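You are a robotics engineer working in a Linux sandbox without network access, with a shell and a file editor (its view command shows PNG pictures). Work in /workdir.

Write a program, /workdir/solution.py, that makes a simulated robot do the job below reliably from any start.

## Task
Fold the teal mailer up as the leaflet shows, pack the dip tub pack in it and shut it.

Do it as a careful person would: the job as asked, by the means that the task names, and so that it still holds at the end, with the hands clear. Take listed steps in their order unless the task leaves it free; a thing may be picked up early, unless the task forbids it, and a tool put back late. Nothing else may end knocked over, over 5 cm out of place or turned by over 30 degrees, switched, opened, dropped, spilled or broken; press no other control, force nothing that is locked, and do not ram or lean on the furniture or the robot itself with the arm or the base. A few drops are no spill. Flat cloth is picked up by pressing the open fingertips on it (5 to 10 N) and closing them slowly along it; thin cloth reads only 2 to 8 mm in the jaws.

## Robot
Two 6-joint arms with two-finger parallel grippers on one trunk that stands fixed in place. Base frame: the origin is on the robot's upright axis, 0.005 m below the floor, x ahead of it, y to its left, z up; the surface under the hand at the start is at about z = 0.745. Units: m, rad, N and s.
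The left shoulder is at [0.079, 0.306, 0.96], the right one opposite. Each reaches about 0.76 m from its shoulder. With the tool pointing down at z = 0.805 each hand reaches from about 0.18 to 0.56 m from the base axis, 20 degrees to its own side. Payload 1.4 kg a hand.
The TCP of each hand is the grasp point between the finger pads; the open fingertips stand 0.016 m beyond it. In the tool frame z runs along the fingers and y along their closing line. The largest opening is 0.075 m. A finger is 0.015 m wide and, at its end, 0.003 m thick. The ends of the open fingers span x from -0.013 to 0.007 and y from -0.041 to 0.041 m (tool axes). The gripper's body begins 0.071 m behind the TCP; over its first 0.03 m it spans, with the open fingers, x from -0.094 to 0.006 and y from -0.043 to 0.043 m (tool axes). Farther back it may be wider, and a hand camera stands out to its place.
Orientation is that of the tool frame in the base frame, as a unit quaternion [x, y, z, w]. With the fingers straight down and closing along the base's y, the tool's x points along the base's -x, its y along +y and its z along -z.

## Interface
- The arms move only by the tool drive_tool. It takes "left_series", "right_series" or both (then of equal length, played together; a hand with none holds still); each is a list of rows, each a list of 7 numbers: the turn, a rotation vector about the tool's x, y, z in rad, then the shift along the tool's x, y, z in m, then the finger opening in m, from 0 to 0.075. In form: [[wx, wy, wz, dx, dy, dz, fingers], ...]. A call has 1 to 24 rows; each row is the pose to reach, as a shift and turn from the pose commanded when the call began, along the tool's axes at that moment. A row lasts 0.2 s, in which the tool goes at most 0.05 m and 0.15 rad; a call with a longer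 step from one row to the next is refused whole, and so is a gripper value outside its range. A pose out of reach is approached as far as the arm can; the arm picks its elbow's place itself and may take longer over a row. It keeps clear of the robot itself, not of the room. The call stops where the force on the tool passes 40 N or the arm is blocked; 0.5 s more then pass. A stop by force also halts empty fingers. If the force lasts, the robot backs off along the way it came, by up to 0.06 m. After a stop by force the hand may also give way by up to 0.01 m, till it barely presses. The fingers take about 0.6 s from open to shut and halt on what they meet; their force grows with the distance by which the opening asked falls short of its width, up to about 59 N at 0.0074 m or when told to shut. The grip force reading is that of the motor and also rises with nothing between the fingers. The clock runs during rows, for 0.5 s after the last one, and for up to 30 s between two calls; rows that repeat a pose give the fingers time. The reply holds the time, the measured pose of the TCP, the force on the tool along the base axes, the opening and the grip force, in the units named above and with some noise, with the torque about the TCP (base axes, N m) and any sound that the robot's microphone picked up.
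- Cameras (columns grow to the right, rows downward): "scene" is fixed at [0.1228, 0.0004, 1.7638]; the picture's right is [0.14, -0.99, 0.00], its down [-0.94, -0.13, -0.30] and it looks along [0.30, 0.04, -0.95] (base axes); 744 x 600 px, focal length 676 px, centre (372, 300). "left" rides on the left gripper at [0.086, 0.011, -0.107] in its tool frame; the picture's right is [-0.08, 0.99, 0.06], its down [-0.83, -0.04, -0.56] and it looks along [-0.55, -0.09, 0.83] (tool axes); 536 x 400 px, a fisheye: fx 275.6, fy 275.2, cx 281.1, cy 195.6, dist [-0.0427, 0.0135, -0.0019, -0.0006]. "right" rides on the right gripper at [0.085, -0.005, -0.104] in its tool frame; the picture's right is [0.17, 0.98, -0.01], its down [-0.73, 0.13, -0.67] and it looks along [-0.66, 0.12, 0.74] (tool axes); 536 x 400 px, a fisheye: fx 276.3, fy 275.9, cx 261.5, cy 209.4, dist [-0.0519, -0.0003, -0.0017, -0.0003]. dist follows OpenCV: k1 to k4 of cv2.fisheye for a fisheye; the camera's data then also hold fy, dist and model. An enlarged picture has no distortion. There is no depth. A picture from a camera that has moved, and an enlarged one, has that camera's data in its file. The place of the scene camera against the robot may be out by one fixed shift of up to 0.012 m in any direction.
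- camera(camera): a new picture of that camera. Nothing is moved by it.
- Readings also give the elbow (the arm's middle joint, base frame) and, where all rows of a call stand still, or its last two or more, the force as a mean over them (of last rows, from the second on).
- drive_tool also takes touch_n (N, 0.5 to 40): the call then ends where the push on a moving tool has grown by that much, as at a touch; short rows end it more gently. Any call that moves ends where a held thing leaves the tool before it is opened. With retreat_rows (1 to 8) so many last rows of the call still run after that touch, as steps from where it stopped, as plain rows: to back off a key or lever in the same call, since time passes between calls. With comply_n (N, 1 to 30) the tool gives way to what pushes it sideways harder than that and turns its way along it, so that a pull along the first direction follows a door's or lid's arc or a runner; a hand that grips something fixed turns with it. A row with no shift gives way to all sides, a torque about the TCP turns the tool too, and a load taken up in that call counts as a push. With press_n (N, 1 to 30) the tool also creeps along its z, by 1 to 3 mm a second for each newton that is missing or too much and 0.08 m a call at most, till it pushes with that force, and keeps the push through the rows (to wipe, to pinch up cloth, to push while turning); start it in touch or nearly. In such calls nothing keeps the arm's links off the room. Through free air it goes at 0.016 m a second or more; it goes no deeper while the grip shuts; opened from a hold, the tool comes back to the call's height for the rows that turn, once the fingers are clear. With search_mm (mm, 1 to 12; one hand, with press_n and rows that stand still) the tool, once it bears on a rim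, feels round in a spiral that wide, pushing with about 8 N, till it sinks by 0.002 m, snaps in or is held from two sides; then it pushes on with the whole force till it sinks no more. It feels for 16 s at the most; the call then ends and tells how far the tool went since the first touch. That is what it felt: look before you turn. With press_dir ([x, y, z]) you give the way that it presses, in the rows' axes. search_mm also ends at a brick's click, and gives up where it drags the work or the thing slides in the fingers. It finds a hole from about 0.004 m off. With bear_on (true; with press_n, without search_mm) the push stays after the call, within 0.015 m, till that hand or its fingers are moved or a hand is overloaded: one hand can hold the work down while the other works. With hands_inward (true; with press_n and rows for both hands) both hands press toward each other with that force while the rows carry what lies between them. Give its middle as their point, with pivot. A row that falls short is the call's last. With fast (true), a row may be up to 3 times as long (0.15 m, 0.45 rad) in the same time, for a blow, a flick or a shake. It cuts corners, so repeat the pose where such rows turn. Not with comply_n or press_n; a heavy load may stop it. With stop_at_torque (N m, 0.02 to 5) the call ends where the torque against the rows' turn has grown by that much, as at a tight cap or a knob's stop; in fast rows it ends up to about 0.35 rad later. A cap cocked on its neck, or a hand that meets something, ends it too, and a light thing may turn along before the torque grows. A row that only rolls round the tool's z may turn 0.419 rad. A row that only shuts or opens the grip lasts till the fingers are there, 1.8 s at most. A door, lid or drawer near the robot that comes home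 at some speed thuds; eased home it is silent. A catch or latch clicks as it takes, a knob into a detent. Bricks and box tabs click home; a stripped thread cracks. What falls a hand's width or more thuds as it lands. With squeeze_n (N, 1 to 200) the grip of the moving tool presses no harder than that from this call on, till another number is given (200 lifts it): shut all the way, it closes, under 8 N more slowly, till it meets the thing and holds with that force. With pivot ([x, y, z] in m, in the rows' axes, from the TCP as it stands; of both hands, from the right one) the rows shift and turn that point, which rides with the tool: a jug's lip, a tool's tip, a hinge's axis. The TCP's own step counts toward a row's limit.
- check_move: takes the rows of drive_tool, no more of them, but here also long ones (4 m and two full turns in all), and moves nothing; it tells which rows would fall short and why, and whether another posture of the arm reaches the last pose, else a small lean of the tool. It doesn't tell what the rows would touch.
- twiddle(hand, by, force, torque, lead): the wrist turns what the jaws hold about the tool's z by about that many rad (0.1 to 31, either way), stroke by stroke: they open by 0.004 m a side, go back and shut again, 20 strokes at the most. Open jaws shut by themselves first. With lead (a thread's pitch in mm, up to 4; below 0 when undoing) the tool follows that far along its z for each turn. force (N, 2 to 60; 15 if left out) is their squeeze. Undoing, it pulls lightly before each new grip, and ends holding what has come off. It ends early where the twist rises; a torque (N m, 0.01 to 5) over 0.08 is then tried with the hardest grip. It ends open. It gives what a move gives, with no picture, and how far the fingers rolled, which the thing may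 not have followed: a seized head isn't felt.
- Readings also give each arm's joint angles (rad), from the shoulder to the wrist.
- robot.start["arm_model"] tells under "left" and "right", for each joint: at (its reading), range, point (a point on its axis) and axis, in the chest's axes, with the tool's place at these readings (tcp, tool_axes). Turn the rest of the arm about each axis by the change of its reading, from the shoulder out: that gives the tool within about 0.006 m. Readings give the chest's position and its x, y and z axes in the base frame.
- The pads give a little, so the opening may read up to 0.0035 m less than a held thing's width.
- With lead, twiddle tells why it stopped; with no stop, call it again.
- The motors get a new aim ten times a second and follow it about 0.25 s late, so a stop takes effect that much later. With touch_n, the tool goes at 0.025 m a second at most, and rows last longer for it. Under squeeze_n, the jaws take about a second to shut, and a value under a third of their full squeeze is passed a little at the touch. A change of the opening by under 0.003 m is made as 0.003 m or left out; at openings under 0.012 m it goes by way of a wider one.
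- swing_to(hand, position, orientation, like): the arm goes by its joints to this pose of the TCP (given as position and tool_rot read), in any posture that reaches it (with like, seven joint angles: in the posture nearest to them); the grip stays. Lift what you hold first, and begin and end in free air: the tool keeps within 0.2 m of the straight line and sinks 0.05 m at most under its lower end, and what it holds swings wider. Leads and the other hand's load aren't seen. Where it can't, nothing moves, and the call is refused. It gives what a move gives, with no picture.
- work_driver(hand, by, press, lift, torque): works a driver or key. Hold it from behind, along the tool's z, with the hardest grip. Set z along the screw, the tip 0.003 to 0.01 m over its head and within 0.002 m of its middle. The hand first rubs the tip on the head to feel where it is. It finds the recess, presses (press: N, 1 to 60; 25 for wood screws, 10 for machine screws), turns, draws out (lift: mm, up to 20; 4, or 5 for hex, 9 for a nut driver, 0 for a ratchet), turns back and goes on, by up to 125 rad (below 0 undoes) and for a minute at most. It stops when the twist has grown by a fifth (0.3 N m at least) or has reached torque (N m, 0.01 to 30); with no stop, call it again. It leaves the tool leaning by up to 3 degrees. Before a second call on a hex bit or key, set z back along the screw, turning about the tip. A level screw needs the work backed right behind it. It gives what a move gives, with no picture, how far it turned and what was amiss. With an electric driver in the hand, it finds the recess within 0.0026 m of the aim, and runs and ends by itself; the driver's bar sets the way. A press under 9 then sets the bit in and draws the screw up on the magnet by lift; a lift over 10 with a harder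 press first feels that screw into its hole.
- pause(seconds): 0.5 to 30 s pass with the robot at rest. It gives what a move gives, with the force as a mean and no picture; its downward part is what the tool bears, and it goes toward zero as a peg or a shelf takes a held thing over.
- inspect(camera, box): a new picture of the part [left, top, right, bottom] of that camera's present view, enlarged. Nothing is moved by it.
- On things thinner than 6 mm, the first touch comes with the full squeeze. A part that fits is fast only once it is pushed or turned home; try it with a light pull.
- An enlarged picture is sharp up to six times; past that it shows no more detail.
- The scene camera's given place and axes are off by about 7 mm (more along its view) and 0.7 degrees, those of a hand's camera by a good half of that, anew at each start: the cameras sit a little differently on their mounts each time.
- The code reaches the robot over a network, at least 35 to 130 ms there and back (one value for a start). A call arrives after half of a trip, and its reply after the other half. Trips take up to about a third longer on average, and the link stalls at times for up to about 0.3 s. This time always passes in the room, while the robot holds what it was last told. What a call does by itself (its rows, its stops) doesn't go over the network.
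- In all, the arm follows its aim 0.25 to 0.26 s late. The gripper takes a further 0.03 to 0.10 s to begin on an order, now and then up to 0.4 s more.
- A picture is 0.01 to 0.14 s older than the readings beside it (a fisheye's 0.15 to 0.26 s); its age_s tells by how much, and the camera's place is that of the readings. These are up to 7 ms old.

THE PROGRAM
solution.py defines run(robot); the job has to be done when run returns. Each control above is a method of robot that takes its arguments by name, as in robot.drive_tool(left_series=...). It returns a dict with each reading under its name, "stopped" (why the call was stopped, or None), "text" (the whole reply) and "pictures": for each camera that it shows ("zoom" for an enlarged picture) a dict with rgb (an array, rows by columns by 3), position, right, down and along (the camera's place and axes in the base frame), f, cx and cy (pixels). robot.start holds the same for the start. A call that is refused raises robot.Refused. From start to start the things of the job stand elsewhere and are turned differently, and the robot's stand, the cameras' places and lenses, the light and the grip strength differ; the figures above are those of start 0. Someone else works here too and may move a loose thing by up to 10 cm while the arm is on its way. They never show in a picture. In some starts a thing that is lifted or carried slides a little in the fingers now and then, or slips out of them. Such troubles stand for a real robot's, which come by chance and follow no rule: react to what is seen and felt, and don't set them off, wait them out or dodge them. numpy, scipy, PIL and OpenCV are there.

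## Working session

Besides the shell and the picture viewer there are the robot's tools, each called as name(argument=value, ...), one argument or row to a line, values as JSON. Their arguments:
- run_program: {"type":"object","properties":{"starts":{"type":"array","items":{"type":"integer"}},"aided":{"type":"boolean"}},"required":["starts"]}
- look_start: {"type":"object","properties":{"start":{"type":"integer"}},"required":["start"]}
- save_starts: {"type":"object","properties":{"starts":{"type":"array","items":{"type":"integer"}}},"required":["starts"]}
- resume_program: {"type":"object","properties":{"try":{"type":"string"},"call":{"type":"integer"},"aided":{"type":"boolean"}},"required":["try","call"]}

Start 0 reads:
clock: 0.0
left_position: [0.3165, 0.3885, 1.0075]
left_tool_rot: [0.007, 1.0, 0.004, -0.001]
left_force: [0.3, -0.2, -0.6]
left_moment: [0.04, -0.01, -0.02]
left_grip_width: 0.0751
left_gripper_force: 0.0
left_joint angles: [-0.279, 0.161, 0.0, 1.543, 1.438, 1.58, -0.295]
left_elbow: [0.1201, 0.317, 1.2211]
right_position: [0.3159, -0.3468, 0.9516]
right_tool_rot: [0.004, 1.0, -0.003, -0.009]
right_force: [0.5, -0.4, 0.2]
right_moment: [0.02, 0.01, 0.0]
right_grip_width: 0.0751
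right_gripper_force: 0.0
right_joint angles: [-0.152, 0.141, 0.0, 1.791, 1.225, 1.578, -0.145]
right_elbow: [0.116, -0.3088, 1.221]
chest position: [0.0, 0.0002, 0.9598]
chest axes: [[1.0, 0.0, 0.0], [0.0, 1.0, 0.0], [0.0, 0.0, 1.0]]
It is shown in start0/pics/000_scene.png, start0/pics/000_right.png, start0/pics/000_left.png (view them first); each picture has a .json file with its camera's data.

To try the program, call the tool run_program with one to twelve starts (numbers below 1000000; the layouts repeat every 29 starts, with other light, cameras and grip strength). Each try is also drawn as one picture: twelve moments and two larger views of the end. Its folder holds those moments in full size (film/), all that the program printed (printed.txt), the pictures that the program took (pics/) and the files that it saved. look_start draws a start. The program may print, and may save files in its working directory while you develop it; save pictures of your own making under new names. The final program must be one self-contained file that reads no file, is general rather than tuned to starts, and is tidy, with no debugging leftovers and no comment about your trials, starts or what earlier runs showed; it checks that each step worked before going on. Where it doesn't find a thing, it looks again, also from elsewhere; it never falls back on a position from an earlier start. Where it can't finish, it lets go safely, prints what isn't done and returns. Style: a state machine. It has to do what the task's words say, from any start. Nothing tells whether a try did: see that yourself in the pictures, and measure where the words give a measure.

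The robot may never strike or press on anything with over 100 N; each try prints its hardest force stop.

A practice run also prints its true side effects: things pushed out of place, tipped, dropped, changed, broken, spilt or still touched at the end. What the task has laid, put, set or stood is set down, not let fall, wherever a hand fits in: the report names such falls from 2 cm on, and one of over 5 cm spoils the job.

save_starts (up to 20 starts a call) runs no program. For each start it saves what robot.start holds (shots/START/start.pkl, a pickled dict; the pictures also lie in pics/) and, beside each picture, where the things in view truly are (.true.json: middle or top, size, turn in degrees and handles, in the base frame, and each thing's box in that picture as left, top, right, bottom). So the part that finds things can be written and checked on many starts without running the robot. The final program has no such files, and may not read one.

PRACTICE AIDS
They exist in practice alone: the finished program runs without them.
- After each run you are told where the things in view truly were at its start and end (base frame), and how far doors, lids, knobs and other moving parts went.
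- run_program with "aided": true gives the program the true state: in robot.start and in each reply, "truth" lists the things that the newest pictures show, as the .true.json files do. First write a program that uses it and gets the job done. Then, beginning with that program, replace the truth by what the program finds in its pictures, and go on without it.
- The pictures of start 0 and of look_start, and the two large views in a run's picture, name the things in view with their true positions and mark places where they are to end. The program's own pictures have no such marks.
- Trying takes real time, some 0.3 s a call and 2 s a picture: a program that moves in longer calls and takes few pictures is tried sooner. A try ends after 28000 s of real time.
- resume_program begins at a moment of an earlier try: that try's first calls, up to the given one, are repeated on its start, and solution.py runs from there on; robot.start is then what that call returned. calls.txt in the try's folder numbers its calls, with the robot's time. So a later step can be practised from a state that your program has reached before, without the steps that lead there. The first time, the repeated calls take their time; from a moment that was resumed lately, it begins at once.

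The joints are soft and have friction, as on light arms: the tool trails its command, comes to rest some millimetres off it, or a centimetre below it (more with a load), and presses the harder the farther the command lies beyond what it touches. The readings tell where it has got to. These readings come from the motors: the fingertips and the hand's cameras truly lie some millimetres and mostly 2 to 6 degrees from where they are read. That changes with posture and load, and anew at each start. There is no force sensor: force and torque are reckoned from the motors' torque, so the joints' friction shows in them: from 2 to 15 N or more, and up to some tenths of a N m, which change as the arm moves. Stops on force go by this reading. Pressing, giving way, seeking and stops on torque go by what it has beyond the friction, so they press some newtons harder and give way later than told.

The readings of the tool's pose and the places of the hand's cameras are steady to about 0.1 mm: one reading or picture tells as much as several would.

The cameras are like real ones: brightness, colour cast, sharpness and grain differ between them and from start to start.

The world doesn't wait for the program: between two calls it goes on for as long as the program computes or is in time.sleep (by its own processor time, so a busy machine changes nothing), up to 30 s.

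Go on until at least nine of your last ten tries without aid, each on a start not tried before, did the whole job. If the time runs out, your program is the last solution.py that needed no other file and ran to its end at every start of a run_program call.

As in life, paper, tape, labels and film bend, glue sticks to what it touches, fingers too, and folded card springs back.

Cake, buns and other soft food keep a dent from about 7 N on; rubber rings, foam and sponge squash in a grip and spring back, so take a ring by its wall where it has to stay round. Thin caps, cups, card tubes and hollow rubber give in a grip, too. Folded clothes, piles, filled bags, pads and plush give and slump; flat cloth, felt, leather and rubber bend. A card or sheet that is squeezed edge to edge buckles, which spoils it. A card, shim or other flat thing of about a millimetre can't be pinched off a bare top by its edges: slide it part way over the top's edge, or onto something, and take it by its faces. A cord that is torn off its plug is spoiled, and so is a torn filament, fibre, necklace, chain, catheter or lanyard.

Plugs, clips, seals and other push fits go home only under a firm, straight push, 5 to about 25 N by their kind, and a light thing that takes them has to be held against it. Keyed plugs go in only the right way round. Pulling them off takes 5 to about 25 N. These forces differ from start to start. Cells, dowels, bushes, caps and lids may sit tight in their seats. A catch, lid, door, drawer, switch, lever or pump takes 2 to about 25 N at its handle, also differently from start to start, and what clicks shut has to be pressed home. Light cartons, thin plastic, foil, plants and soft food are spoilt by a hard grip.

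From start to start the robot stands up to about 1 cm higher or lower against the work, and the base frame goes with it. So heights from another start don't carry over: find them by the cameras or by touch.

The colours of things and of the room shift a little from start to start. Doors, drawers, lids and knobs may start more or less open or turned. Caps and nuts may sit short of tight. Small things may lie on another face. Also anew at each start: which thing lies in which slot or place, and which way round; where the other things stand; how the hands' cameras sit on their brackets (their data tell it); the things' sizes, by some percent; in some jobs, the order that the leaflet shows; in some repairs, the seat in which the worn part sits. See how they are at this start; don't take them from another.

```bash
cd /workdir; ls -laR . | head -50; cat start0/pics/*.json; nproc; free -g; python3 -c "import cv2, scipy, numpy; print(cv2.__version__, scipy.__version__, numpy.__version__)"
```

```text
.:
total 16
drwxr-xr-x  4 agent agent 4096 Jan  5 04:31 .
drwxr-xr-x 22 root  root  4096 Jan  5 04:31 ..
drwxr-xr-x  2 agent agent 4096 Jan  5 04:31 pics
drwxr-xr-x  3 agent agent 4096 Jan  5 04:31 start0

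./pics:
total 8
drwxr-xr-x 2 agent agent 4096 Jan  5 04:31 .
drwxr-xr-x 4 agent agent 4096 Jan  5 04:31 ..

./start0:
total 12
drwxr-xr-x 3 agent agent 4096 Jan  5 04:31 .
drwxr-xr-x 4 agent agent 4096 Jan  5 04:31 ..
drwxr-xr-x 2 agent agent 4096 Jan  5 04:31 pics

./start0/pics:
total 1248
drwxr-xr-x 2 agent agent   4096 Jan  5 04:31 .
drwxr-xr-x 3 agent agent   4096 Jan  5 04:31 ..
-rw-r--r-- 1 agent agent    277 Jan  1  1970 000_left.json
-rw-r--r-- 1 agent agent 344254 Jan  1  1970 000_left.png
-rw-r--r-- 1 agent agent    274 Jan  1  1970 000_right.json
-rw-r--r-- 1 agent agent 301226 Jan  1  1970 000_right.png
-rw-r--r-- 1 agent agent    197 Jan  1  1970 000_scene.json
-rw-r--r-- 1 agent agent 603681 Jan  1  1970 000_scene.png
{"position": [0.2312, 0.3994, 1.1144], "right": [0.097, 0.9942, -0.0478], "down": [0.8278, -0.0539, 0.5584], "along": [0.5525, -0.0937, -0.8282], "f": 275.6, "cx": 281.1, "cy": 195.6, "fy": 275.2, "dist": [-0.0427, 0.0135, -0.0019, -0.0006], "model": "fisheye", "age_s": 0.209}{"position": [0.2323, -0.3501, 1.0566], "right": [-0.165, 0.9863, 0.0023], "down": [0.7445, 0.123, 0.6562], "along": [0.6469, 0.11, -0.7546], "f": 276.3, "cx": 261.5, "cy": 209.4, "fy": 275.9, "dist": [-0.0519, -0.0003, -0.0017, -0.0003], "model": "fisheye", "age_s": 0.197}{"position": [0.1228, 0.0004, 1.7638], "right": [0.1354, -0.9908, 0.0], "down": [-0.9438, -0.129, -0.3042], "along": [0.3014, 0.0412, -0.9526], "f": 676.5, "cx": 372.0, "cy": 300.0, "age_s": 0.126}2
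               total        used        free      shared  buff/cache   available
Mem:               3           0           3           0           0           3
Swap:              0           0           0
4.12.0 1.16.1 2.3.5
```

View /workdir/start0/pics/000_scene.png

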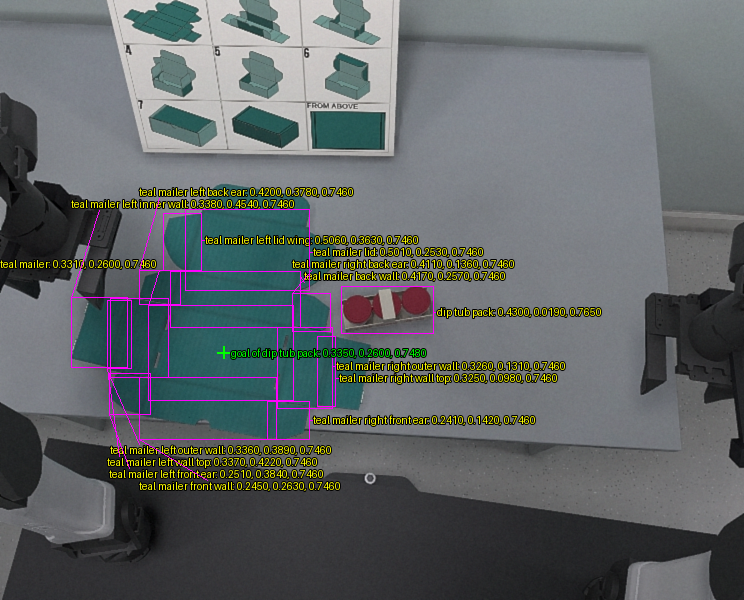

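View /workdir/start0/pics/000_right.png

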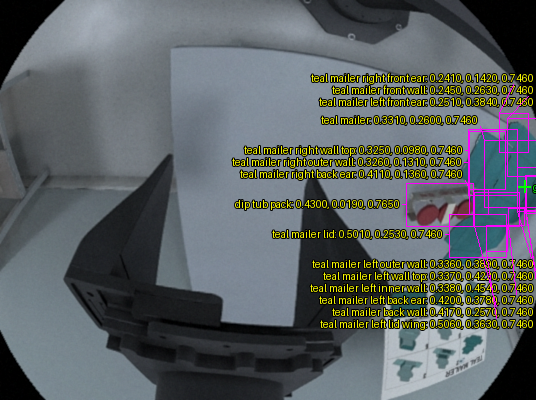

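View /workdir/start0/pics/000_left.png

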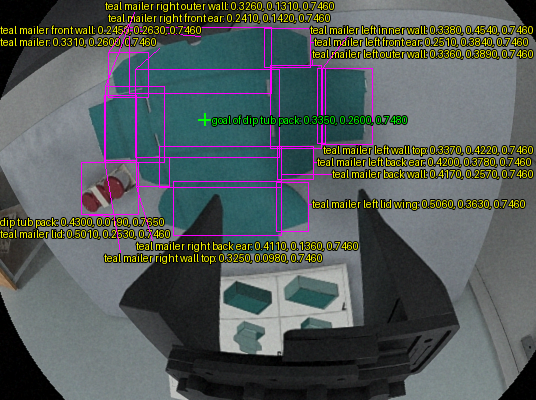

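save_starts(
  starts=[0,1,2,3,4,5,6,7,8,9,10,11,12,13,14,15,16,17,18,19],
)

```text
shots/0: start.pkl, pics/000_scene.true.json, pics/000_right.true.json, pics/000_left.true.json
shots/1: start.pkl, pics/000_scene.true.json, pics/000_right.true.json, pics/000_left.true.json
shots/2: start.pkl, pics/000_scene.true.json, pics/000_right.true.json, pics/000_left.true.json
shots/3: start.pkl, pics/000_scene.true.json, pics/000_right.true.json, pics/000_left.true.json
shots/4: start.pkl, pics/000_scene.true.json, pics/000_right.true.json, pics/000_left.true.json
shots/5: start.pkl, pics/000_scene.true.json, pics/000_right.true.json, pics/000_left.true.json
shots/6: start.pkl, pics/000_scene.true.json, pics/000_right.true.json, pics/000_left.true.json
shots/7: start.pkl, pics/000_scene.true.json, pics/000_right.true.json, pics/000_left.true.json
shots/8: start.pkl, pics/000_scene.true.json, pics/000_right.true.json, pics/000_left.true.json
shots/9: start.pkl, pics/000_scene.true.json, pics/000_right.true.json, pics/000_left.true.json
shots/10: start.pkl, pics/000_scene.true.json, pics/000_right.true.json, pics/000_left.true.json
shots/11: start.pkl, pics/000_scene.true.json, pics/000_right.true.json, pics/000_left.true.json
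shots/12: start.pkl, pics/000_scene.true.json, pics/000_right.true.json, pics/000_left.true.json
shots/13: start.pkl, pics/000_scene.true.json, pics/000_right.true.json, pics/000_left.true.json
shots/14: start.pkl, pics/000_scene.true.json, pics/000_right.true.json, pics/000_left.true.json
shots/15: start.pkl, pics/000_scene.true.json, pics/000_right.true.json, pics/000_left.true.json
shots/16: start.pkl, pics/000_scene.true.json, pics/000_right.true.json, pics/000_left.true.json
shots/17: start.pkl, pics/000_scene.true.json, pics/000_right.true.json, pics/000_left.true.json
shots/18: start.pkl, pics/000_scene.true.json, pics/000_right.true.json, pics/000_left.true.json
shots/19: start.pkl, pics/000_scene.true.json, pics/000_right.true.json, pics/000_left.true.json
```

```bash
cd /workdir; ls -R shots | head -30; cat shots/0/pics/*scene.true.json
```

```text
shots:
0
1
10
11
12
13
14
15
16
17
18
19
2
3
4
5
6
7
8
9

shots/0:
pics
start.pkl

shots/0/pics:
000_left.json
000_left.png
000_left.true.json
{"time_s": 0.0, "things": [{"name": "teal mailer", "centre": [0.331, 0.26, 0.746], "size": [0.199, 0.113, 0.003], "yaw": -92.0, "tilt": 0, "foot_top_z": [0.745, 0.748], "box": [148, 305, 293, 400]}, {"name": "dip tub pack", "centre": [0.43, 0.019, 0.765], "size": [0.135, 0.047, 0.04], "yaw": 107.0, "tilt": 0, "foot_top_z": [0.745, 0.785], "box": [341, 286, 433, 333]}, {"name": "teal mailer inside", "top": [0.335, 0.26, 0.748], "size": [0.155, 0.086], "yaw": -92.0}, {"name": "teal mailer left outer wall", "centre": [0.336, 0.389, 0.746], "moves": "turns", "axis": [1.0, -0.04, 0.0], "pivot": [0.335, 0.36, 0.746], "now": -0.0, "shut_open": [90.0, 0.0], "box": [110, 298, 168, 377]}, {"name": "teal mailer left wall top", "centre": [0.337, 0.422, 0.746], "moves": "turns", "axis":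 [1.0, -0.04, 0.0], "pivot": [0.337, 0.419, 0.746], "now": 0.0, "shut_open": [90.0, 0.0], "box": [107, 300, 131, 368]}, {"name": "teal mailer left front ear", "centre": [0.251, 0.384, 0.746], "handles": [[0.255, 0.403, 0.746]], "moves": "turns", "axis": [1.0, -0.04, 0.0], "pivot": [0.248, 0.36, 0.746], "now": -0.0, "shut_open": [90.0, 0.0], "box": [109, 373, 150, 414]}, {"name": "teal mailer left inner wall", "centre": [0.338, 0.454, 0.746], "handles": [[0.339, 0.476, 0.746]], "moves": "turns", "axis": [1.0, -0.04, 0.0], "pivot": [0.337, 0.425, 0.746], "now": 0.0, "shut_open": [90.0, 0.0], "box": [71, 297, 127, 367]}, {"name": "teal mailer left back ear", "centre": [0.42, 0.378, 0.746], "handles": [[0.417, 0.397, 0.746]], "moves": "turns", "axis": [1.0, -0.04, 0.0], "pivot": [0.421, 0.353, 0.746], "now": 0.0, "shut_open": [90.0, 0.0], "box": [139, 270, 180, 304]}, {"name": "teal mailer front wall", "centre": [0.245, 0.263, 0.746], "moves": "turns", "axis": [0.04, 1.0, 0.0], "pivot": [0.274, 0.262, 0.746], "now": 0.0, "shut_open": [90.0, 0.0], "box": [139, 377, 276, 439]}, {"name": "teal mailer back wall", "centre": [0.417, 0.257, 0.746], "moves": "turns", "axis": [-0.04, -1.0, 0.0], "pivot": [0.387, 0.258, 0.746], "now": -0.0, "shut_open": [90.0, 0.0], "box": [170, 271, 300, 327]}, {"name": "teal mailer left lid wing", "centre": [0.506, 0.363, 0.746], "handles": [[0.519, 0.383, 0.746]], "moves": "turns", "axis": [1.0, -0.04, 0.0], "pivot": [0.503, 0.342, 0.746], "now": 0.0, "shut_open": [90.0, 0.0], "box": [163, 213, 201, 270]}, {"name": "teal mailer lid", "centre": [0.501, 0.253, 0.746], "moves": "turns", "axis": [-0.04, -1.0, 0.0], "pivot": [0.446, 0.256, 0.746], "now": -0.0, "shut_open": [90.0, 0.0], "box": [185, 209, 309, 290]}, {"name": "teal mailer right front ear",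 "centre": [0.241, 0.142, 0.746], "handles": [[0.244, 0.123, 0.746]], "moves": "turns", "axis": [-1.0, 0.04, 0.0], "pivot": [0.24, 0.167, 0.746], "now": -0.0, "shut_open": [90.0, 0.0], "box": [267, 401, 309, 439]}, {"name": "teal mailer right outer wall", "centre": [0.326, 0.131, 0.746], "moves": "turns", "axis": [-1.0, 0.04, 0.0], "pivot": [0.327, 0.16, 0.746], "now": -0.0, "shut_open": [90.0, 0.0], "box": [277, 327, 332, 408]}, {"name": "teal mailer right back ear", "centre": [0.411, 0.136, 0.746], "handles": [[0.406, 0.117, 0.746]], "moves": "turns", "axis": [-1.0, 0.04, 0.0], "pivot": [0.414, 0.16, 0.746], "now": 0.0, "shut_open": [90.0, 0.0], "box": [292, 293, 330, 331]}, {"name": "teal mailer right wall top", "centre": [0.325, 0.098, 0.746], "moves": "turns", "axis": [-1.0, 0.04, 0.0], "pivot": [0.325, 0.101, 0.746], "now": 0.0, "shut_open": [90.0, 0.0], "box": [317, 336, 335, 406]}]}
```

save_starts(
  starts=[20,21,22,23,24,25,26,27,28],
)

```text
shots/20: start.pkl, pics/000_scene.true.json, pics/000_right.true.json, pics/000_left.true.json
shots/21: start.pkl, pics/000_scene.true.json, pics/000_right.true.json, pics/000_left.true.json
shots/22: start.pkl, pics/000_scene.true.json, pics/000_right.true.json, pics/000_left.true.json
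shots/23: start.pkl, pics/000_scene.true.json, pics/000_right.true.json, pics/000_left.true.json
shots/24: start.pkl, pics/000_scene.true.json, pics/000_right.true.json, pics/000_left.true.json
shots/25: start.pkl, pics/000_scene.true.json, pics/000_right.true.json, pics/000_left.true.json
shots/26: start.pkl, pics/000_scene.true.json, pics/000_right.true.json, pics/000_left.true.json
shots/27: start.pkl, pics/000_scene.true.json, pics/000_right.true.json, pics/000_left.true.json
shots/28: start.pkl, pics/000_scene.true.json, pics/000_right.true.json, pics/000_left.true.json
```

```bash
cd /workdir; cat > /tmp/a.py <<'E'
import pickle,json,numpy as np
from PIL import Image
s=pickle.load(open('shots/0/start.pkl','rb'))
for k,v in s.items():
    if k!='pictures': print(k,':',v)
for k,v in s['pictures'].items(): print(k,{a:b for a,b in v.items() if a!='rgb'})
for i in range(20):
    T={}
    for c in ['scene','left','right']:
        for t in json.load(open(f'shots/{i}/pics/000_{c}.true.json'))['things']: T[t['name']]=t
    print(i,[(n,T[n].get('centre',T[n].get('top')),T[n]['size'],T[n]['yaw']) for n in T if 'size' in T[n]], len(T))
E
python3 /tmp/a.py
```

```text
stopped : None
text : clock: 0.0
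left_position: [0.3165, 0.3885, 1.0075]
left_tool_rot: [0.007, 1.0, 0.004, -0.001]
left_force: [0.3, -0.2, -0.6]
left_moment: [0.04, -0.01, -0.02]
left_grip_width: 0.0751
left_gripper_force: 0.0
left_joint angles: [-0.279, 0.161, 0.0, 1.543, 1.438, 1.58, -0.295]
left_elbow: [0.1201, 0.317, 1.2211]
right_position: [0.3159, -0.3468, 0.9516]
right_tool_rot: [0.004, 1.0, -0.003, -0.009]
right_force: [0.5, -0.4, 0.2]
right_moment: [0.02, 0.01, 0.0]
right_grip_width: 0.0751
right_gripper_force: 0.0
right_joint angles: [-0.152, 0.141, 0.0, 1.791, 1.225, 1.578, -0.145]
right_elbow: [0.116, -0.3088, 1.221]
chest position: [0.0, 0.0002, 0.9598]
chest axes: [[1.0, 0.0, 0.0], [0.0, 1.0, 0.0], [0.0, 0.0, 1.0]]
clock : 0.0
left_position : [0.3165, 0.3885, 1.0075]
left_tool_rot : [0.007, 1.0, 0.004, -0.001]
left_force : [0.3, -0.2, -0.6]
left_moment : [0.04, -0.01, -0.02]
left_grip_width : 0.0751
left_gripper_force : 0.0
left_joint angles : [-0.279, 0.161, 0.0, 1.543, 1.438, 1.58, -0.295]
left_elbow : [0.1201, 0.317, 1.2211]
right_position : [0.3159, -0.3468, 0.9516]
right_tool_rot : [0.004, 1.0, -0.003, -0.009]
right_force : [0.5, -0.4, 0.2]
right_moment : [0.02, 0.01, 0.0]
right_grip_width : 0.0751
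right_gripper_force : 0.0
right_joint angles : [-0.152, 0.141, 0.0, 1.791, 1.225, 1.578, -0.145]
right_elbow : [0.116, -0.3088, 1.221]
chest position : [0.0, 0.0002, 0.9598]
chest axes : [[1.0, 0.0, 0.0], [0.0, 1.0, 0.0], [0.0, 0.0, 1.0]]
arm_model : {'left': {'at': [-0.27995, 0.16074, 0.0, 1.5427, 1.43833, 1.57952, -0.29461], 'range': [[-2.58309, 3.01942], [-1.53589, 2.05949], [0.0, 0.0], [0.03491, 3.05433], [-1.53589, 1.53589], [0.03491, 3.10669], [-2.05949, 2.05949]], 'point': [[0.06, 0.3, -0.0409], [0.0792, 0.3055, 0.0], [0.0792, 0.3055, 0.0], [0.1198, 0.3172, 0.2606], [0.3609, 0.3865, 0.2877], [0.3988, 0.3974, 0.2137], [0.3608, 0.3868, 0.1784]], 'axis': [[0.0, 0.0, -1.0], [-0.2763, 0.9611, 0.0], [0.0, 0.0, 0.0], [-0.2763, 0.9611, 0.0], [-0.2763, 0.9611, 0.0], [0.9611, 0.2763, 0.0], [0.0025, -0.0084, 1.0]], 'slides': [False, False, False, False, False, False, False], 'tcp': [0.3164, 0.3885, 0.0475], 'tool_axes': [[-0.9999, 0.0147, 0.0026], [0.0148, 0.9999, 0.0084], [-0.0025, 0.0084, -1.0]]}, 'right': {'at': [-0.15202, 0.14067, 0.0, 1.79106, 1.22592, 1.57813, -0.14416], 'range': [[-2.58309, 3.01942], [-1.53589, 2.05949], [0.0, 0.0], [0.03491, 3.05433], [-1.53589, 1.53589], [0.03491, 3.10669], [-2.05949, 2.05949]], 'point': [[0.06, -0.3, -0.0409], [0.0798, -0.303, 0.0], [0.0798, -0.303, 0.0], [0.1163, -0.3086, 0.2614], [0.3639, -0.3465, 0.231], [0.4017, -0.3524, 0.1564], [0.3621, -0.3465, 0.1217]], 'axis': [[0.0, 0.0, 1.0], [0.1514, 0.9885, 0.0], [0.0, 0.0, 0.0], [0.1514, 0.9885, 0.0], [0.1514, 0.9885, 0.0], [-0.9883, 0.1514, 0.016], [-0.0169, -0.0048, -0.9998]], 'slides': [False, False, False, False, False, False, False], 'tcp': [0.3159, -0.3468, -0.0085], 'tool_axes': [[-0.9998, 0.0079, 0.0169], [0.0078, 1.0, -0.0049], [-0.0169, -0.0048, -0.9998]]}}
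scene {'position': array([1.2280e-01, 4.0000e-04, 1.7638e+00]), 'right': array([ 0.1354, -0.9908,  0.    ]), 'down': array([-0.9438, -0.129 , -0.3042]), 'along': array([ 0.3014,  0.0412, -0.9526]), 'f': 676.5, 'cx': 372.0, 'cy': 300.0, 'age_s': 0.126}
right {'position': array([ 0.2323, -0.3501,  1.0566]), 'right': array([-0.165 ,  0.9863,  0.0023]), 'down': array([0.7445, 0.123 , 0.6562]), 'along': array([ 0.6469,  0.11  , -0.7546]), 'f': 276.3, 'cx': 261.5, 'cy': 209.4, 'fy': 275.9, 'dist': array([-0.0519, -0.0003, -0.0017, -0.0003]), 'model': 'fisheye', 'age_s': 0.197}
left {'position': array([0.2312, 0.3994, 1.1144]), 'right': array([ 0.097 ,  0.9942, -0.0478]), 'down': array([ 0.8278, -0.0539,  0.5584]), 'along': array([ 0.5525, -0.0937, -0.8282]), 'f': 275.6, 'cx': 281.1, 'cy': 195.6, 'fy': 275.2, 'dist': array([-0.0427,  0.0135, -0.0019, -0.0006]), 'model': 'fisheye', 'age_s': 0.209}
0 [('teal mailer', [0.331, 0.26, 0.746], [0.199, 0.113, 0.003], -92.0), ('dip tub pack', [0.43, 0.019, 0.765], [0.135, 0.047, 0.04], 107.0), ('teal mailer inside', [0.335, 0.26, 0.748], [0.155, 0.086], -92.0)] 16
1 [('teal mailer', [0.304, 0.076, 0.737], [0.192, 0.102, 0.003], -93.0), ('dip tub pack', [0.604, -0.197, 0.756], [0.135, 0.047, 0.04], 151.0), ('teal mailer inside', [0.308, 0.076, 0.738], [0.147, 0.075], -93.0)] 16
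2 [('teal mailer', [0.432, 0.155, 0.737], [0.207, 0.113, 0.003], -77.0), ('dip tub pack', [0.464, -0.153, 0.755], [0.135, 0.047, 0.04], -166.0), ('teal mailer inside', [0.436, 0.156, 0.738], [0.162, 0.086], -77.0)] 16
3 [('teal mailer', [0.477, 0.074, 0.737], [0.201, 0.114, 0.003], -62.0), ('dip tub pack', [0.674, -0.263, 0.756], [0.135, 0.047, 0.04], -84.0), ('teal mailer inside', [0.481, 0.076, 0.739], [0.157, 0.087], -62.0)] 16
4 [('teal mailer', [0.312, 0.12, 0.734], [0.201, 0.117, 0.003], -111.0), ('dip tub pack', [0.367, -0.157, 0.753], [0.135, 0.047, 0.04], 137.0), ('teal mailer inside', [0.317, 0.118, 0.735], [0.157, 0.091], -111.0)] 16
5 [('teal mailer', [0.4, 0.217, 0.751], [0.201, 0.112, 0.003], -83.0), ('dip tub pack', [0.483, -0.127, 0.77], [0.135, 0.047, 0.04], 15.0), ('teal mailer inside', [0.404, 0.217, 0.753], [0.156, 0.086], -83.0)] 16
6 [('teal mailer', [0.303, 0.027, 0.744], [0.185, 0.111, 0.003], -128.0), ('dip tub pack', [0.323, -0.253, 0.762], [0.135, 0.047, 0.04], 135.0), ('teal mailer inside', [0.306, 0.024, 0.745], [0.141, 0.084], -128.0)] 16
7 [('teal mailer', [0.432, 0.291, 0.742], [0.202, 0.11, 0.003], -91.0), ('dip tub pack', [0.461, -0.124, 0.76], [0.135, 0.047, 0.04], -47.0), ('teal mailer inside', [0.436, 0.29, 0.743], [0.157, 0.083], -91.0)] 16
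8 [('teal mailer', [0.461, 0.311, 0.751], [0.195, 0.1, 0.003], -121.0), ('dip tub pack', [0.664, -0.042, 0.77], [0.135, 0.047, 0.04], 66.0), ('teal mailer inside', [0.464, 0.31, 0.753], [0.151, 0.073], -121.0)] 16
9 [('teal mailer', [0.472, 0.154, 0.745], [0.196, 0.109, 0.003], -110.0), ('dip tub pack', [0.412, -0.168, 0.764], [0.135, 0.047, 0.04], -23.0), ('teal mailer inside', [0.475, 0.153, 0.747], [0.151, 0.083], -110.0)] 16
10 [('teal mailer', [0.326, 0.118, 0.733], [0.197, 0.111, 0.003], -134.0), ('dip tub pack', [0.486, -0.241, 0.752], [0.135, 0.047, 0.04], -45.0), ('teal mailer inside', [0.329, 0.115, 0.735], [0.152, 0.085], -134.0)] 16
11 [('teal mailer', [0.269, 0.107, 0.732], [0.202, 0.11, 0.003], -89.0), ('dip tub pack', [0.363, -0.185, 0.751], [0.135, 0.047, 0.04], 174.0), ('teal mailer inside', [0.273, 0.107, 0.734], [0.158, 0.083], -89.0)] 16
12 [('teal mailer', [0.465, 0.18, 0.742], [0.188, 0.109, 0.003], -93.0), ('dip tub pack', [0.579, -0.075, 0.76], [0.135, 0.047, 0.04], 39.0), ('teal mailer inside', [0.469, 0.18, 0.743], [0.144, 0.082], -93.0)] 16
13 [('teal mailer', [0.278, 0.224, 0.74], [0.199, 0.117, 0.003], -87.0), ('dip tub pack', [0.384, -0.18, 0.758], [0.135, 0.047, 0.04], -25.0), ('teal mailer inside', [0.282, 0.224, 0.741], [0.154, 0.09], -87.0)] 16
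14 [('teal mailer', [0.411, 0.212, 0.744], [0.203, 0.108, 0.003], -101.0), ('dip tub pack', [0.48, -0.09, 0.763], [0.135, 0.047, 0.04], 27.0), ('teal mailer inside', [0.415, 0.211, 0.746], [0.159, 0.081], -101.0)] 16
15 [('teal mailer', [0.414, 0.236, 0.743], [0.206, 0.109, 0.003], -84.0), ('dip tub pack', [0.466, -0.148, 0.761], [0.135, 0.047, 0.04], -6.0), ('teal mailer inside', [0.418, 0.236, 0.744], [0.162, 0.082], -84.0)] 16
16 [('teal mailer', [0.349, 0.105, 0.732], [0.195, 0.119, 0.003], -85.0), ('dip tub pack', [0.306, -0.215, 0.751], [0.135, 0.047, 0.04], -145.0), ('teal mailer inside', [0.354, 0.106, 0.734], [0.15, 0.092], -85.0)] 16
17 [('teal mailer', [0.347, 0.068, 0.742], [0.209, 0.106, 0.003], -120.0), ('dip tub pack', [0.461, -0.249, 0.761], [0.135, 0.047, 0.04], 102.0), ('teal mailer inside', [0.35, 0.066, 0.744], [0.164, 0.079], -120.0)] 16
18 [('teal mailer', [0.307, 0.122, 0.744], [0.195, 0.113, 0.003], -98.0), ('dip tub pack', [0.388, -0.218, 0.762], [0.135, 0.047, 0.04], -179.0), ('teal mailer inside', [0.311, 0.121, 0.745], [0.151, 0.086], -98.0)] 16
19 [('teal mailer', [0.268, 0.188, 0.748], [0.207, 0.107, 0.003], -94.0), ('dip tub pack', [0.369, -0.08, 0.767], [0.135, 0.047, 0.04], 14.0), ('teal mailer inside', [0.272, 0.187, 0.749], [0.162, 0.08], -94.0)] 16
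```

```bash
cd /workdir; mkdir -p dev view; cat > /tmp/a.py <<'E'
import pickle,json,numpy as np
from PIL import Image, ImageDraw
for i in range(20,29):
    T={}
    for c in ['scene','left','right']:
        for t in json.load(open(f'shots/{i}/pics/000_{c}.true.json'))['things']: T[t['name']]=t
    print(i,[(n,T[n].get('centre',T[n].get('top')),T[n]['size'],T[n]['yaw']) for n in T if 'size' in T[n]], len(T))
for k in range(3):
    W=Image.new('RGB',(496*4,400*3))
    for j in range(12):
        i=k*12+j
        if i>28: break
        s=pickle.load(open(f'shots/{i}/start.pkl','rb'))
        im=Image.fromarray(s['pictures']['scene']['rgb']).resize((496,400),Image.LANCZOS)
        ImageDraw.Draw(im).text((5,5),str(i),fill=(255,255,0))
        W.paste(im,(496*(j%4),400*(j//4)))
    W.save(f'view/all{k}.jpg',quality=90)
E
python3 /tmp/a.py
cat > solution.py <<'E'
from PIL import Image
def run(robot):
    for i,b in enumerate([[80,0,420,170],[100,0,260,110],[240,0,400,110],[110,60,270,170],[250,60,410,170],[50,170,400,450],[50,270,200,420],[260,280,410,440],[330,260,440,350],[160,170,350,300]]):
        r=robot.inspect(camera='scene',box=b)
        print(r['text'], {k:v for k,v in r['pictures']['zoom'].items() if k!='rgb'}, r['pictures']['zoom']['rgb'].shape)
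    print(r.get('truth'))
E
```

```text
20 [('teal mailer', [0.47, 0.197, 0.739], [0.19, 0.112, 0.003], -97.0), ('dip tub pack', [0.666, -0.025, 0.758], [0.135, 0.047, 0.04], 73.0), ('teal mailer inside', [0.474, 0.197, 0.741], [0.146, 0.085], -97.0)] 16
21 [('teal mailer', [0.449, 0.167, 0.739], [0.19, 0.119, 0.003], -114.0), ('dip tub pack', [0.448, -0.139, 0.757], [0.135, 0.047, 0.04], -4.0), ('teal mailer inside', [0.453, 0.165, 0.74], [0.146, 0.092], -114.0)] 16
22 [('teal mailer', [0.342, 0.318, 0.74], [0.188, 0.111, 0.003], -140.0), ('dip tub pack', [0.33, 0.029, 0.759], [0.135, 0.047, 0.04], -80.0), ('teal mailer inside', [0.345, 0.315, 0.742], [0.143, 0.084], -140.0)] 16
23 [('teal mailer', [0.355, 0.074, 0.739], [0.186, 0.098, 0.003], -90.0), ('dip tub pack', [0.336, -0.248, 0.757], [0.135, 0.047, 0.04], 127.0), ('teal mailer inside', [0.358, 0.074, 0.74], [0.142, 0.072], -90.0)] 16
24 [('teal mailer', [0.44, 0.063, 0.739], [0.207, 0.115, 0.003], -103.0), ('dip tub pack', [0.388, -0.281, 0.758], [0.135, 0.047, 0.04], 33.0), ('teal mailer inside', [0.445, 0.062, 0.74], [0.162, 0.089], -103.0)] 16
25 [('teal mailer', [0.336, 0.212, 0.734], [0.194, 0.101, 0.003], -98.0), ('dip tub pack', [0.371, -0.057, 0.752], [0.135, 0.047, 0.04], -155.0), ('teal mailer inside', [0.34, 0.211, 0.735], [0.15, 0.075], -98.0)] 16
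26 [('teal mailer', [0.378, 0.218, 0.746], [0.201, 0.111, 0.003], -92.0), ('dip tub pack', [0.52, -0.086, 0.765], [0.135, 0.047, 0.04], -66.0), ('teal mailer inside', [0.383, 0.218, 0.748], [0.157, 0.084], -92.0)] 16
27 [('teal mailer', [0.402, 0.172, 0.743], [0.205, 0.1, 0.003], -79.0), ('dip tub pack', [0.427, -0.145, 0.762], [0.135, 0.047, 0.04], -92.0), ('teal mailer inside', [0.406, 0.173, 0.745], [0.16, 0.073], -79.0)] 16
28 [('teal mailer', [0.45, 0.156, 0.739], [0.194, 0.109, 0.003], -103.0), ('dip tub pack', [0.528, -0.228, 0.757], [0.135, 0.047, 0.04], 104.0), ('teal mailer inside', [0.454, 0.155, 0.74], [0.15, 0.082], -103.0)] 16
```

View /workdir/view/all0.jpg

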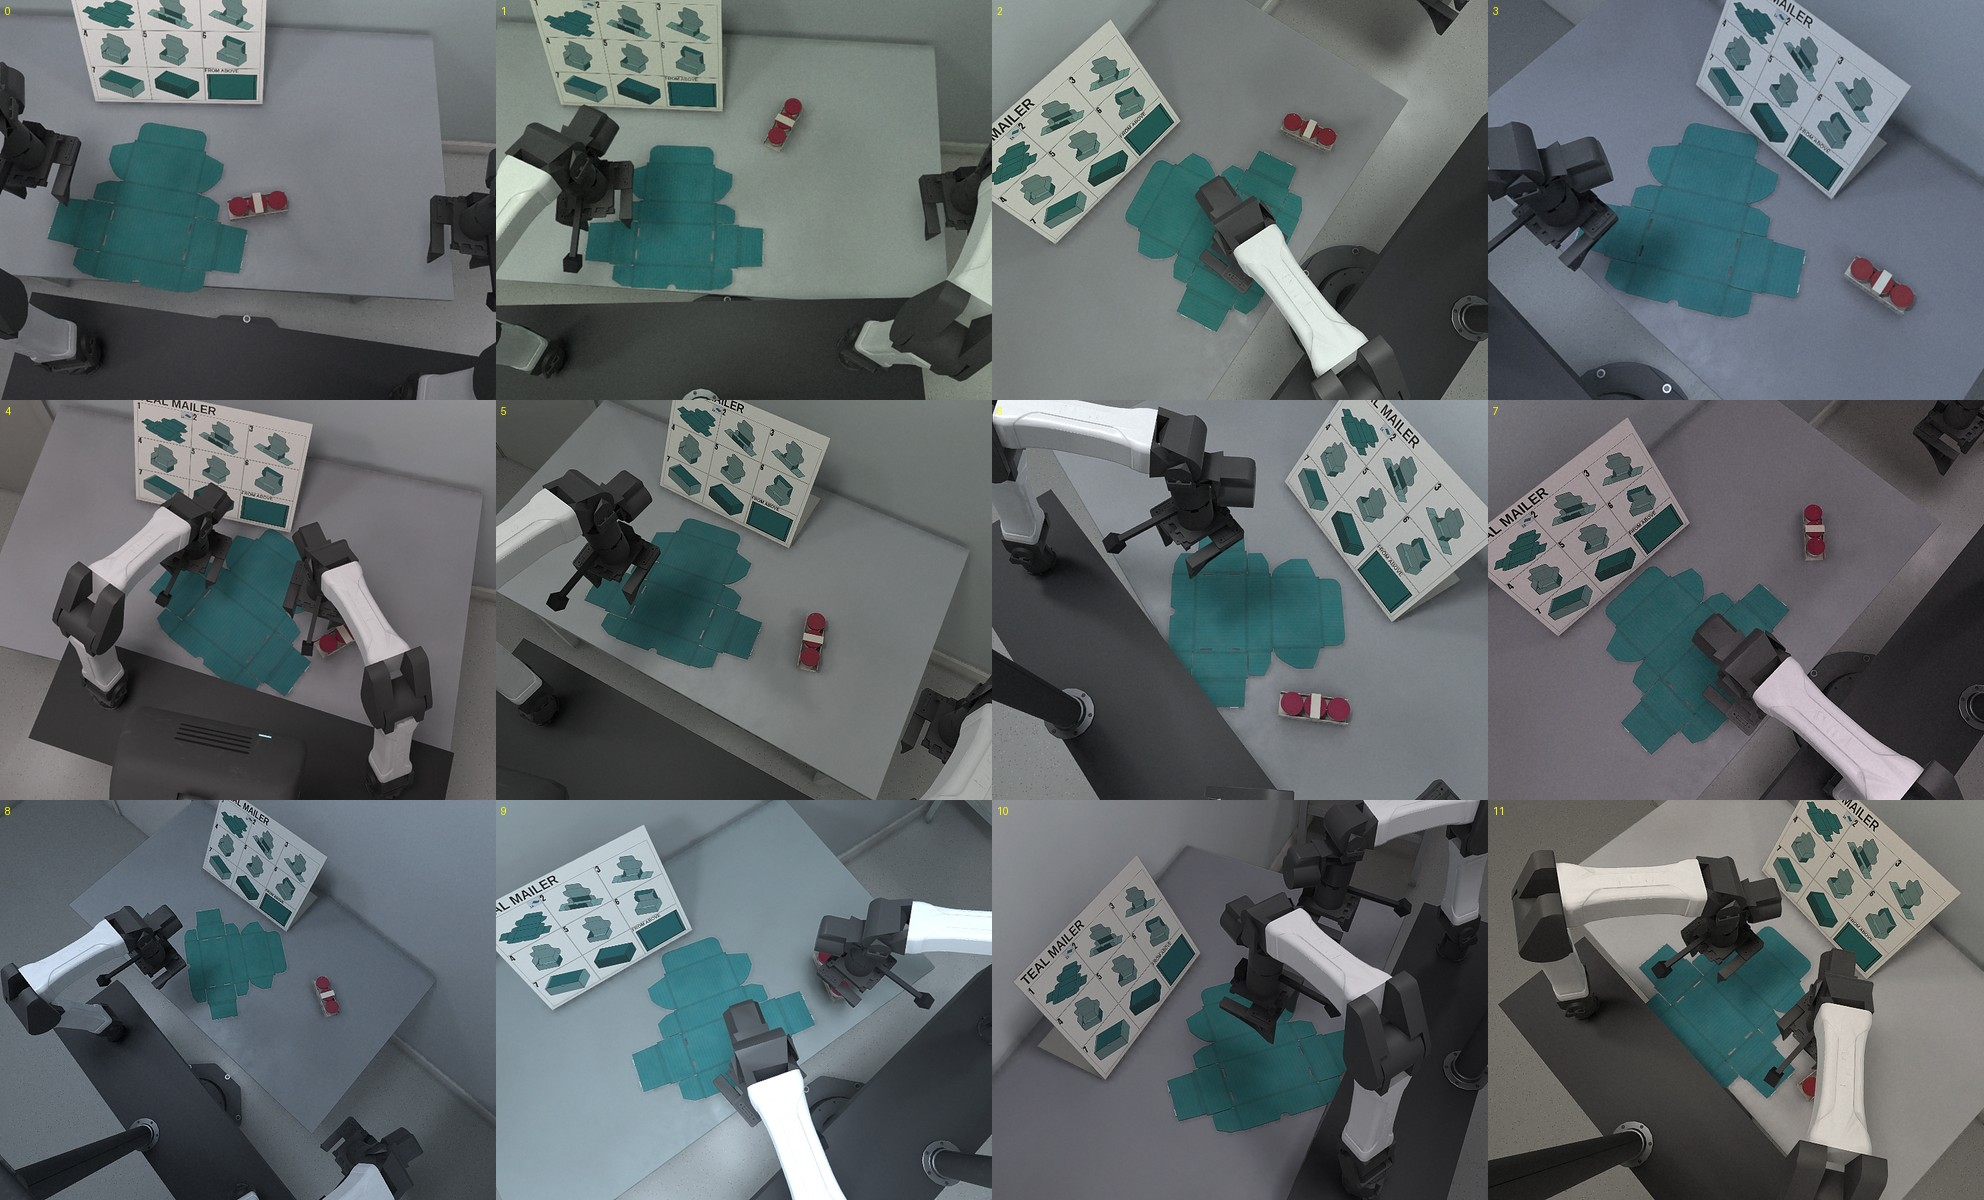

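run_program(
  starts=[0],
  aided=true,
)

```text
start 0: the program ran to its end; ended at 1 s after 10 calls; force stops 0; side effects: none; picture: runs/003_start0/film.png
truly, at the start (base frame, m): teal mailer middle [0.331, 0.26, 0.746], turned -92.0 degrees; dip tub pack middle [0.43, 0.019, 0.765], turned 107.0 degrees; teal mailer inside top [0.335, 0.26, 0.748], turned -92.0 degrees; teal mailer left outer wall middle [0.336, 0.389, 0.746], turned to -0.0 degrees (shut 90.0, open 0.0); teal mailer left wall top middle [0.337, 0.422, 0.746], turned to 0.0 degrees (shut 90.0, open 0.0); teal mailer left front ear middle [0.251, 0.384, 0.746], turned to -0.0 degrees (shut 90.0, open 0.0); teal mailer left inner wall middle [0.338, 0.454, 0.746], turned to 0.0 degrees (shut 90.0, open 0.0); teal mailer left back ear middle [0.42, 0.378, 0.746], turned to 0.0 degrees (shut 90.0, open 0.0); teal mailer front wall middle [0.245, 0.263, 0.746], turned to 0.0 degrees (shut 90.0, open 0.0); teal mailer back wall middle [0.417, 0.257, 0.746], turned to -0.0 degrees (shut 90.0, open 0.0); teal mailer left lid wing middle [0.506, 0.363, 0.746], turned to 0.0 degrees (shut 90.0, open 0.0); teal mailer lid middle [0.501, 0.253, 0.746], turned to -0.0 degrees (shut 90.0, open 0.0); teal mailer right front ear middle [0.241, 0.142, 0.746], turned to -0.0 degrees (shut 90.0, open 0.0); teal mailer right outer wall middle [0.326, 0.131, 0.746], turned to -0.0 degrees (shut 90.0, open 0.0); teal mailer right back ear middle [0.411, 0.136, 0.746], turned to 0.0 degrees (shut 90.0, open 0.0); teal mailer right wall top middle [0.325, 0.098, 0.746], turned to 0.0 degrees (shut 90.0, open 0.0)
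truly, at the end (base frame, m): teal mailer middle [0.331, 0.26, 0.746], turned -92.0 degrees; dip tub pack middle [0.43, 0.019, 0.765], turned 107.0 degrees; teal mailer inside top [0.335, 0.26, 0.748], turned -92.0 degrees; teal mailer left outer wall middle [0.336, 0.389, 0.746], turned to -0.0 degrees (shut 90.0, open 0.0); teal mailer left wall top middle [0.337, 0.422, 0.746], turned to 0.0 degrees (shut 90.0, open 0.0); teal mailer left front ear middle [0.251, 0.384, 0.746], turned to -0.0 degrees (shut 90.0, open 0.0); teal mailer left inner wall middle [0.338, 0.454, 0.746], turned to 0.0 degrees (shut 90.0, open 0.0); teal mailer left back ear middle [0.42, 0.378, 0.746], turned to 0.0 degrees (shut 90.0, open 0.0); teal mailer front wall middle [0.245, 0.263, 0.746], turned to 0.0 degrees (shut 90.0, open 0.0); teal mailer back wall middle [0.417, 0.257, 0.746], turned to -0.0 degrees (shut 90.0, open 0.0); teal mailer left lid wing middle [0.506, 0.363, 0.746], turned to 0.0 degrees (shut 90.0, open 0.0); teal mailer lid middle [0.501, 0.253, 0.746], turned to -0.0 degrees (shut 90.0, open 0.0); teal mailer right front ear middle [0.241, 0.142, 0.746], turned to -0.0 degrees (shut 90.0, open 0.0); teal mailer right outer wall middle [0.326, 0.131, 0.746], turned to -0.0 degrees (shut 90.0, open 0.0); teal mailer right back ear middle [0.411, 0.136, 0.746], turned to 0.0 degrees (shut 90.0, open 0.0); teal mailer right wall top middle [0.325, 0.098, 0.746], turned to 0.0 degrees (shut 90.0, open 0.0)
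truly, parts that move: teal mailer left outer wall turns from 90 (shut) to 0 (open) degrees: -0 at the start, -0 to -0 on the way, -0 at the end; teal mailer left wall top turns from 90 (shut) to 0 (open) degrees: 0 at the start, 0 to 0 on the way, 0 at the end; teal mailer left front ear turns from 90 (shut) to 0 (open) degrees: -0 at the start, -0 to -0 on the way, -0 at the end; teal mailer left inner wall turns from 90 (shut) to 0 (open) degrees: 0 at the start, 0 to 0 on the way, 0 at the end; teal mailer left back ear turns from 90 (shut) to 0 (open) degrees: 0 at the start, 0 to 0 on the way, 0 at the end; teal mailer front wall turns from 90 (shut) to 0 (open) degrees: 0 at the start, 0 to 0 on the way, 0 at the end; teal mailer back wall turns from 90 (shut) to 0 (open) degrees: -0 at the start, -0 to -0 on the way, -0 at the end; teal mailer left lid wing turns from 90 (shut) to 0 (open) degrees: 0 at the start, 0 to 0 on the way, 0 at the end
746], 'now': -0.0, 'shut_open': [90.0, 0.0]}, {'name': 'teal mailer left wall top', 'centre': [0.337, 0.422, 0.746], 'moves': 'turns', 'axis': [1.0, -0.04, 0.0], 'pivot': [0.337, 0.419, 0.746], 'now': 0.0, 'shut_open': [90.0, 0.0]}, {'name': 'teal mailer left front ear', 'centre': [0.251, 0.384, 0.746], 'handles': [[0.255, 0.403, 0.746]], 'moves': 'turns', 'axis': [1.0, -0.04, 0.0], 'pivot': [0.248, 0.36, 0.746], 'now': -0.0, 'shut_open': [90.0, 0.0]}, {'name': 'teal mailer left inner wall', 'centre': [0.338, 0.454, 0.746], 'handles': [[0.339, 0.476, 0.746]], 'moves': 'turns', 'axis': [1.0, -0.04, 0.0], 'pivot': [0.337, 0.425, 0.746], 'now': 0.0, 'shut_open': [90.0, 0.0]}, {'name': 'teal mailer left back ear', 'centre': [0.42, 0.378, 0.746], 'handles': [[0.417, 0.397, 0.746]], 'moves': 'turns', 'axis': [1.0, -0.04, 0.0],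 'pivot': [0.421, 0.353, 0.746], 'now': 0.0, 'shut_open': [90.0, 0.0]}, {'name': 'teal mailer front wall', 'centre': [0.245, 0.263, 0.746], 'moves': 'turns', 'axis': [0.04, 1.0, 0.0], 'pivot': [0.274, 0.262, 0.746], 'now': 0.0, 'shut_open': [90.0, 0.0]}, {'name': 'teal mailer back wall', 'centre': [0.417, 0.257, 0.746], 'moves': 'turns', 'axis': [-0.04, -1.0, 0.0], 'pivot': [0.387, 0.258, 0.746], 'now': -0.0, 'shut_open': [90.0, 0.0]}, {'name': 'teal mailer left lid wing', 'centre': [0.506, 0.363, 0.746], 'handles': [[0.519, 0.383, 0.746]], 'moves': 'turns', 'axis': [1.0, -0.04, 0.0], 'pivot': [0.503, 0.342, 0.746], 'now': 0.0, 'shut_open': [90.0, 0.0]}, {'name': 'teal mailer lid', 'centre': [0.501, 0.253, 0.746], 'moves': 'turns', 'axis': [-0.04, -1.0, 0.0], 'pivot': [0.446, 0.256, 0.746], 'now': -0.0, 'shut_open': [90.0, 0.0]}, {'name': 'teal mailer right front ear', 'centre': [0.241, 0.142, 0.746], 'handles': [[0.244, 0.123, 0.746]], 'moves': 'turns', 'axis': [-1.0, 0.04, 0.0], 'pivot': [0.24, 0.167, 0.746], 'now': -0.0, 'shut_open': [90.0, 0.0]}, {'name': 'teal mailer right outer wall', 'centre': [0.326, 0.131, 0.746], 'moves': 'turns', 'axis': [-1.0, 0.04, 0.0], 'pivot': [0.327, 0.16, 0.746], 'now': -0.0, 'shut_open': [90.0, 0.0]}, {'name': 'teal mailer right back ear', 'centre': [0.411, 0.136, 0.746], 'handles': [[0.406, 0.117, 0.746]], 'moves': 'turns', 'axis': [-1.0, 0.04, 0.0], 'pivot': [0.414, 0.16, 0.746], 'now': 0.0, 'shut_open': [90.0, 0.0]}, {'name': 'teal mailer right wall top', 'centre': [0.325, 0.098, 0.746], 'moves': 'turns', 'axis': [-1.0, 0.04, 0.0], 'pivot': [0.325, 0.101, 0.746], 'now': 0.0, 'shut_open': [90.0, 0.0]}]
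```

```bash
cd /workdir; ls runs runs/003_start0 runs/003_start0/*/; cat runs/003_start0/calls.txt; head -c 1500 runs/003_start0/printed.txt
```

```text
runs:
003_start0

runs/003_start0:
calls.txt
film
film.png
pics
printed.txt
solution.py

runs/003_start0/film/:
00_0s.png
01_0s.png
02_0s.png
03_0s.png
04_0s.png
05_0s.png
06_1s.png
07_1s.png
08_1s.png
09_1s.png
10_1s.png
11_1s.png

runs/003_start0/pics/:
000_left.json
000_left.png
000_right.json
000_right.png
000_scene.json
000_scene.png
001_zoom.json
001_zoom.png
002_zoom.json
002_zoom.png
003_zoom.json
003_zoom.png
004_zoom.json
004_zoom.png
005_zoom.json
005_zoom.png
006_zoom.json
006_zoom.png
007_zoom.json
007_zoom.png
008_zoom.json
008_zoom.png
009_zoom.json
009_zoom.png
010_zoom.json
010_zoom.png
1 0.1 s inspect
2 0.1 s inspect
3 0.2 s inspect
4 0.3 s inspect
5 0.4 s inspect
6 0.4 s inspect
7 0.5 s inspect
8 0.6 s inspect
9 0.7 s inspect
10 0.8 s inspect
2.19 times; it has an f, cx and cy of its own {'position': array([1.2280e-01, 4.0000e-04, 1.7638e+00]), 'right': array([ 0.1354, -0.9908,  0.    ]), 'down': array([-0.9438, -0.129 , -0.3042]), 'along': array([ 0.3014,  0.0412, -0.9526]), 'f': 1480.3, 'cx': 639.0, 'cy': 656.5, 'age_s': 0.119} (600, 744, 3)
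4.65 times; it has an f, cx and cy of its own {'position': array([1.2280e-01, 4.0000e-04, 1.7638e+00]), 'right': array([ 0.1354, -0.9908,  0.    ]), 'down': array([-0.9438, -0.129 , -0.3042]), 'along': array([ 0.3014,  0.0412, -0.9526]), 'f': 3145.6, 'cx': 1264.8, 'cy': 1395.0, 'age_s': 0.133} (600, 744, 3)
4.65 times; it has an f, cx and cy of its own {'position': array([1.2280e-01, 4.0000e-04, 1.7638e+00]), 'right': array([ 0.1354, -0.9908,  0.    ]), 'down': array([-0.9438, -0.129 , -0.3042]), 'along': array([ 0.3014,  0.0412, -0.9526]), 'f': 3145.6, 'cx': 613.8, 'cy': 1395.0, 'age_s': 0.103} (600, 744, 3)
4.65 times; it has an f, cx and cy of its own {'position': array([1.2280e-01, 4.0000e-04, 1.7638e+00]), 'right': array([ 0.1354, -0.9908,  0.    ]), 'down': array([-0.9438, -0.129 , -0.3042]), 'along': array([ 0.3014,  0.0412, -0.9526]), 'f': 3145.6, 'cx': 1218.3, 'cy': 1160.2, 'age_s': 0.116} (600, 744, 3)
4.65 times; it has an f, cx and cy of its own {'position': array([1.2280e-01, 4.0000e-04, 1.7638e+00]), 'right': array([ 0.1354, -0.9908,  0.    ]), 'down': array([-0.9438, -0.129 , -0.3042]), 'along': array([ 0.3014,  0.0412, -0.9526]), 'f': 3145.6, 'cx': 567.3, 'cy
```

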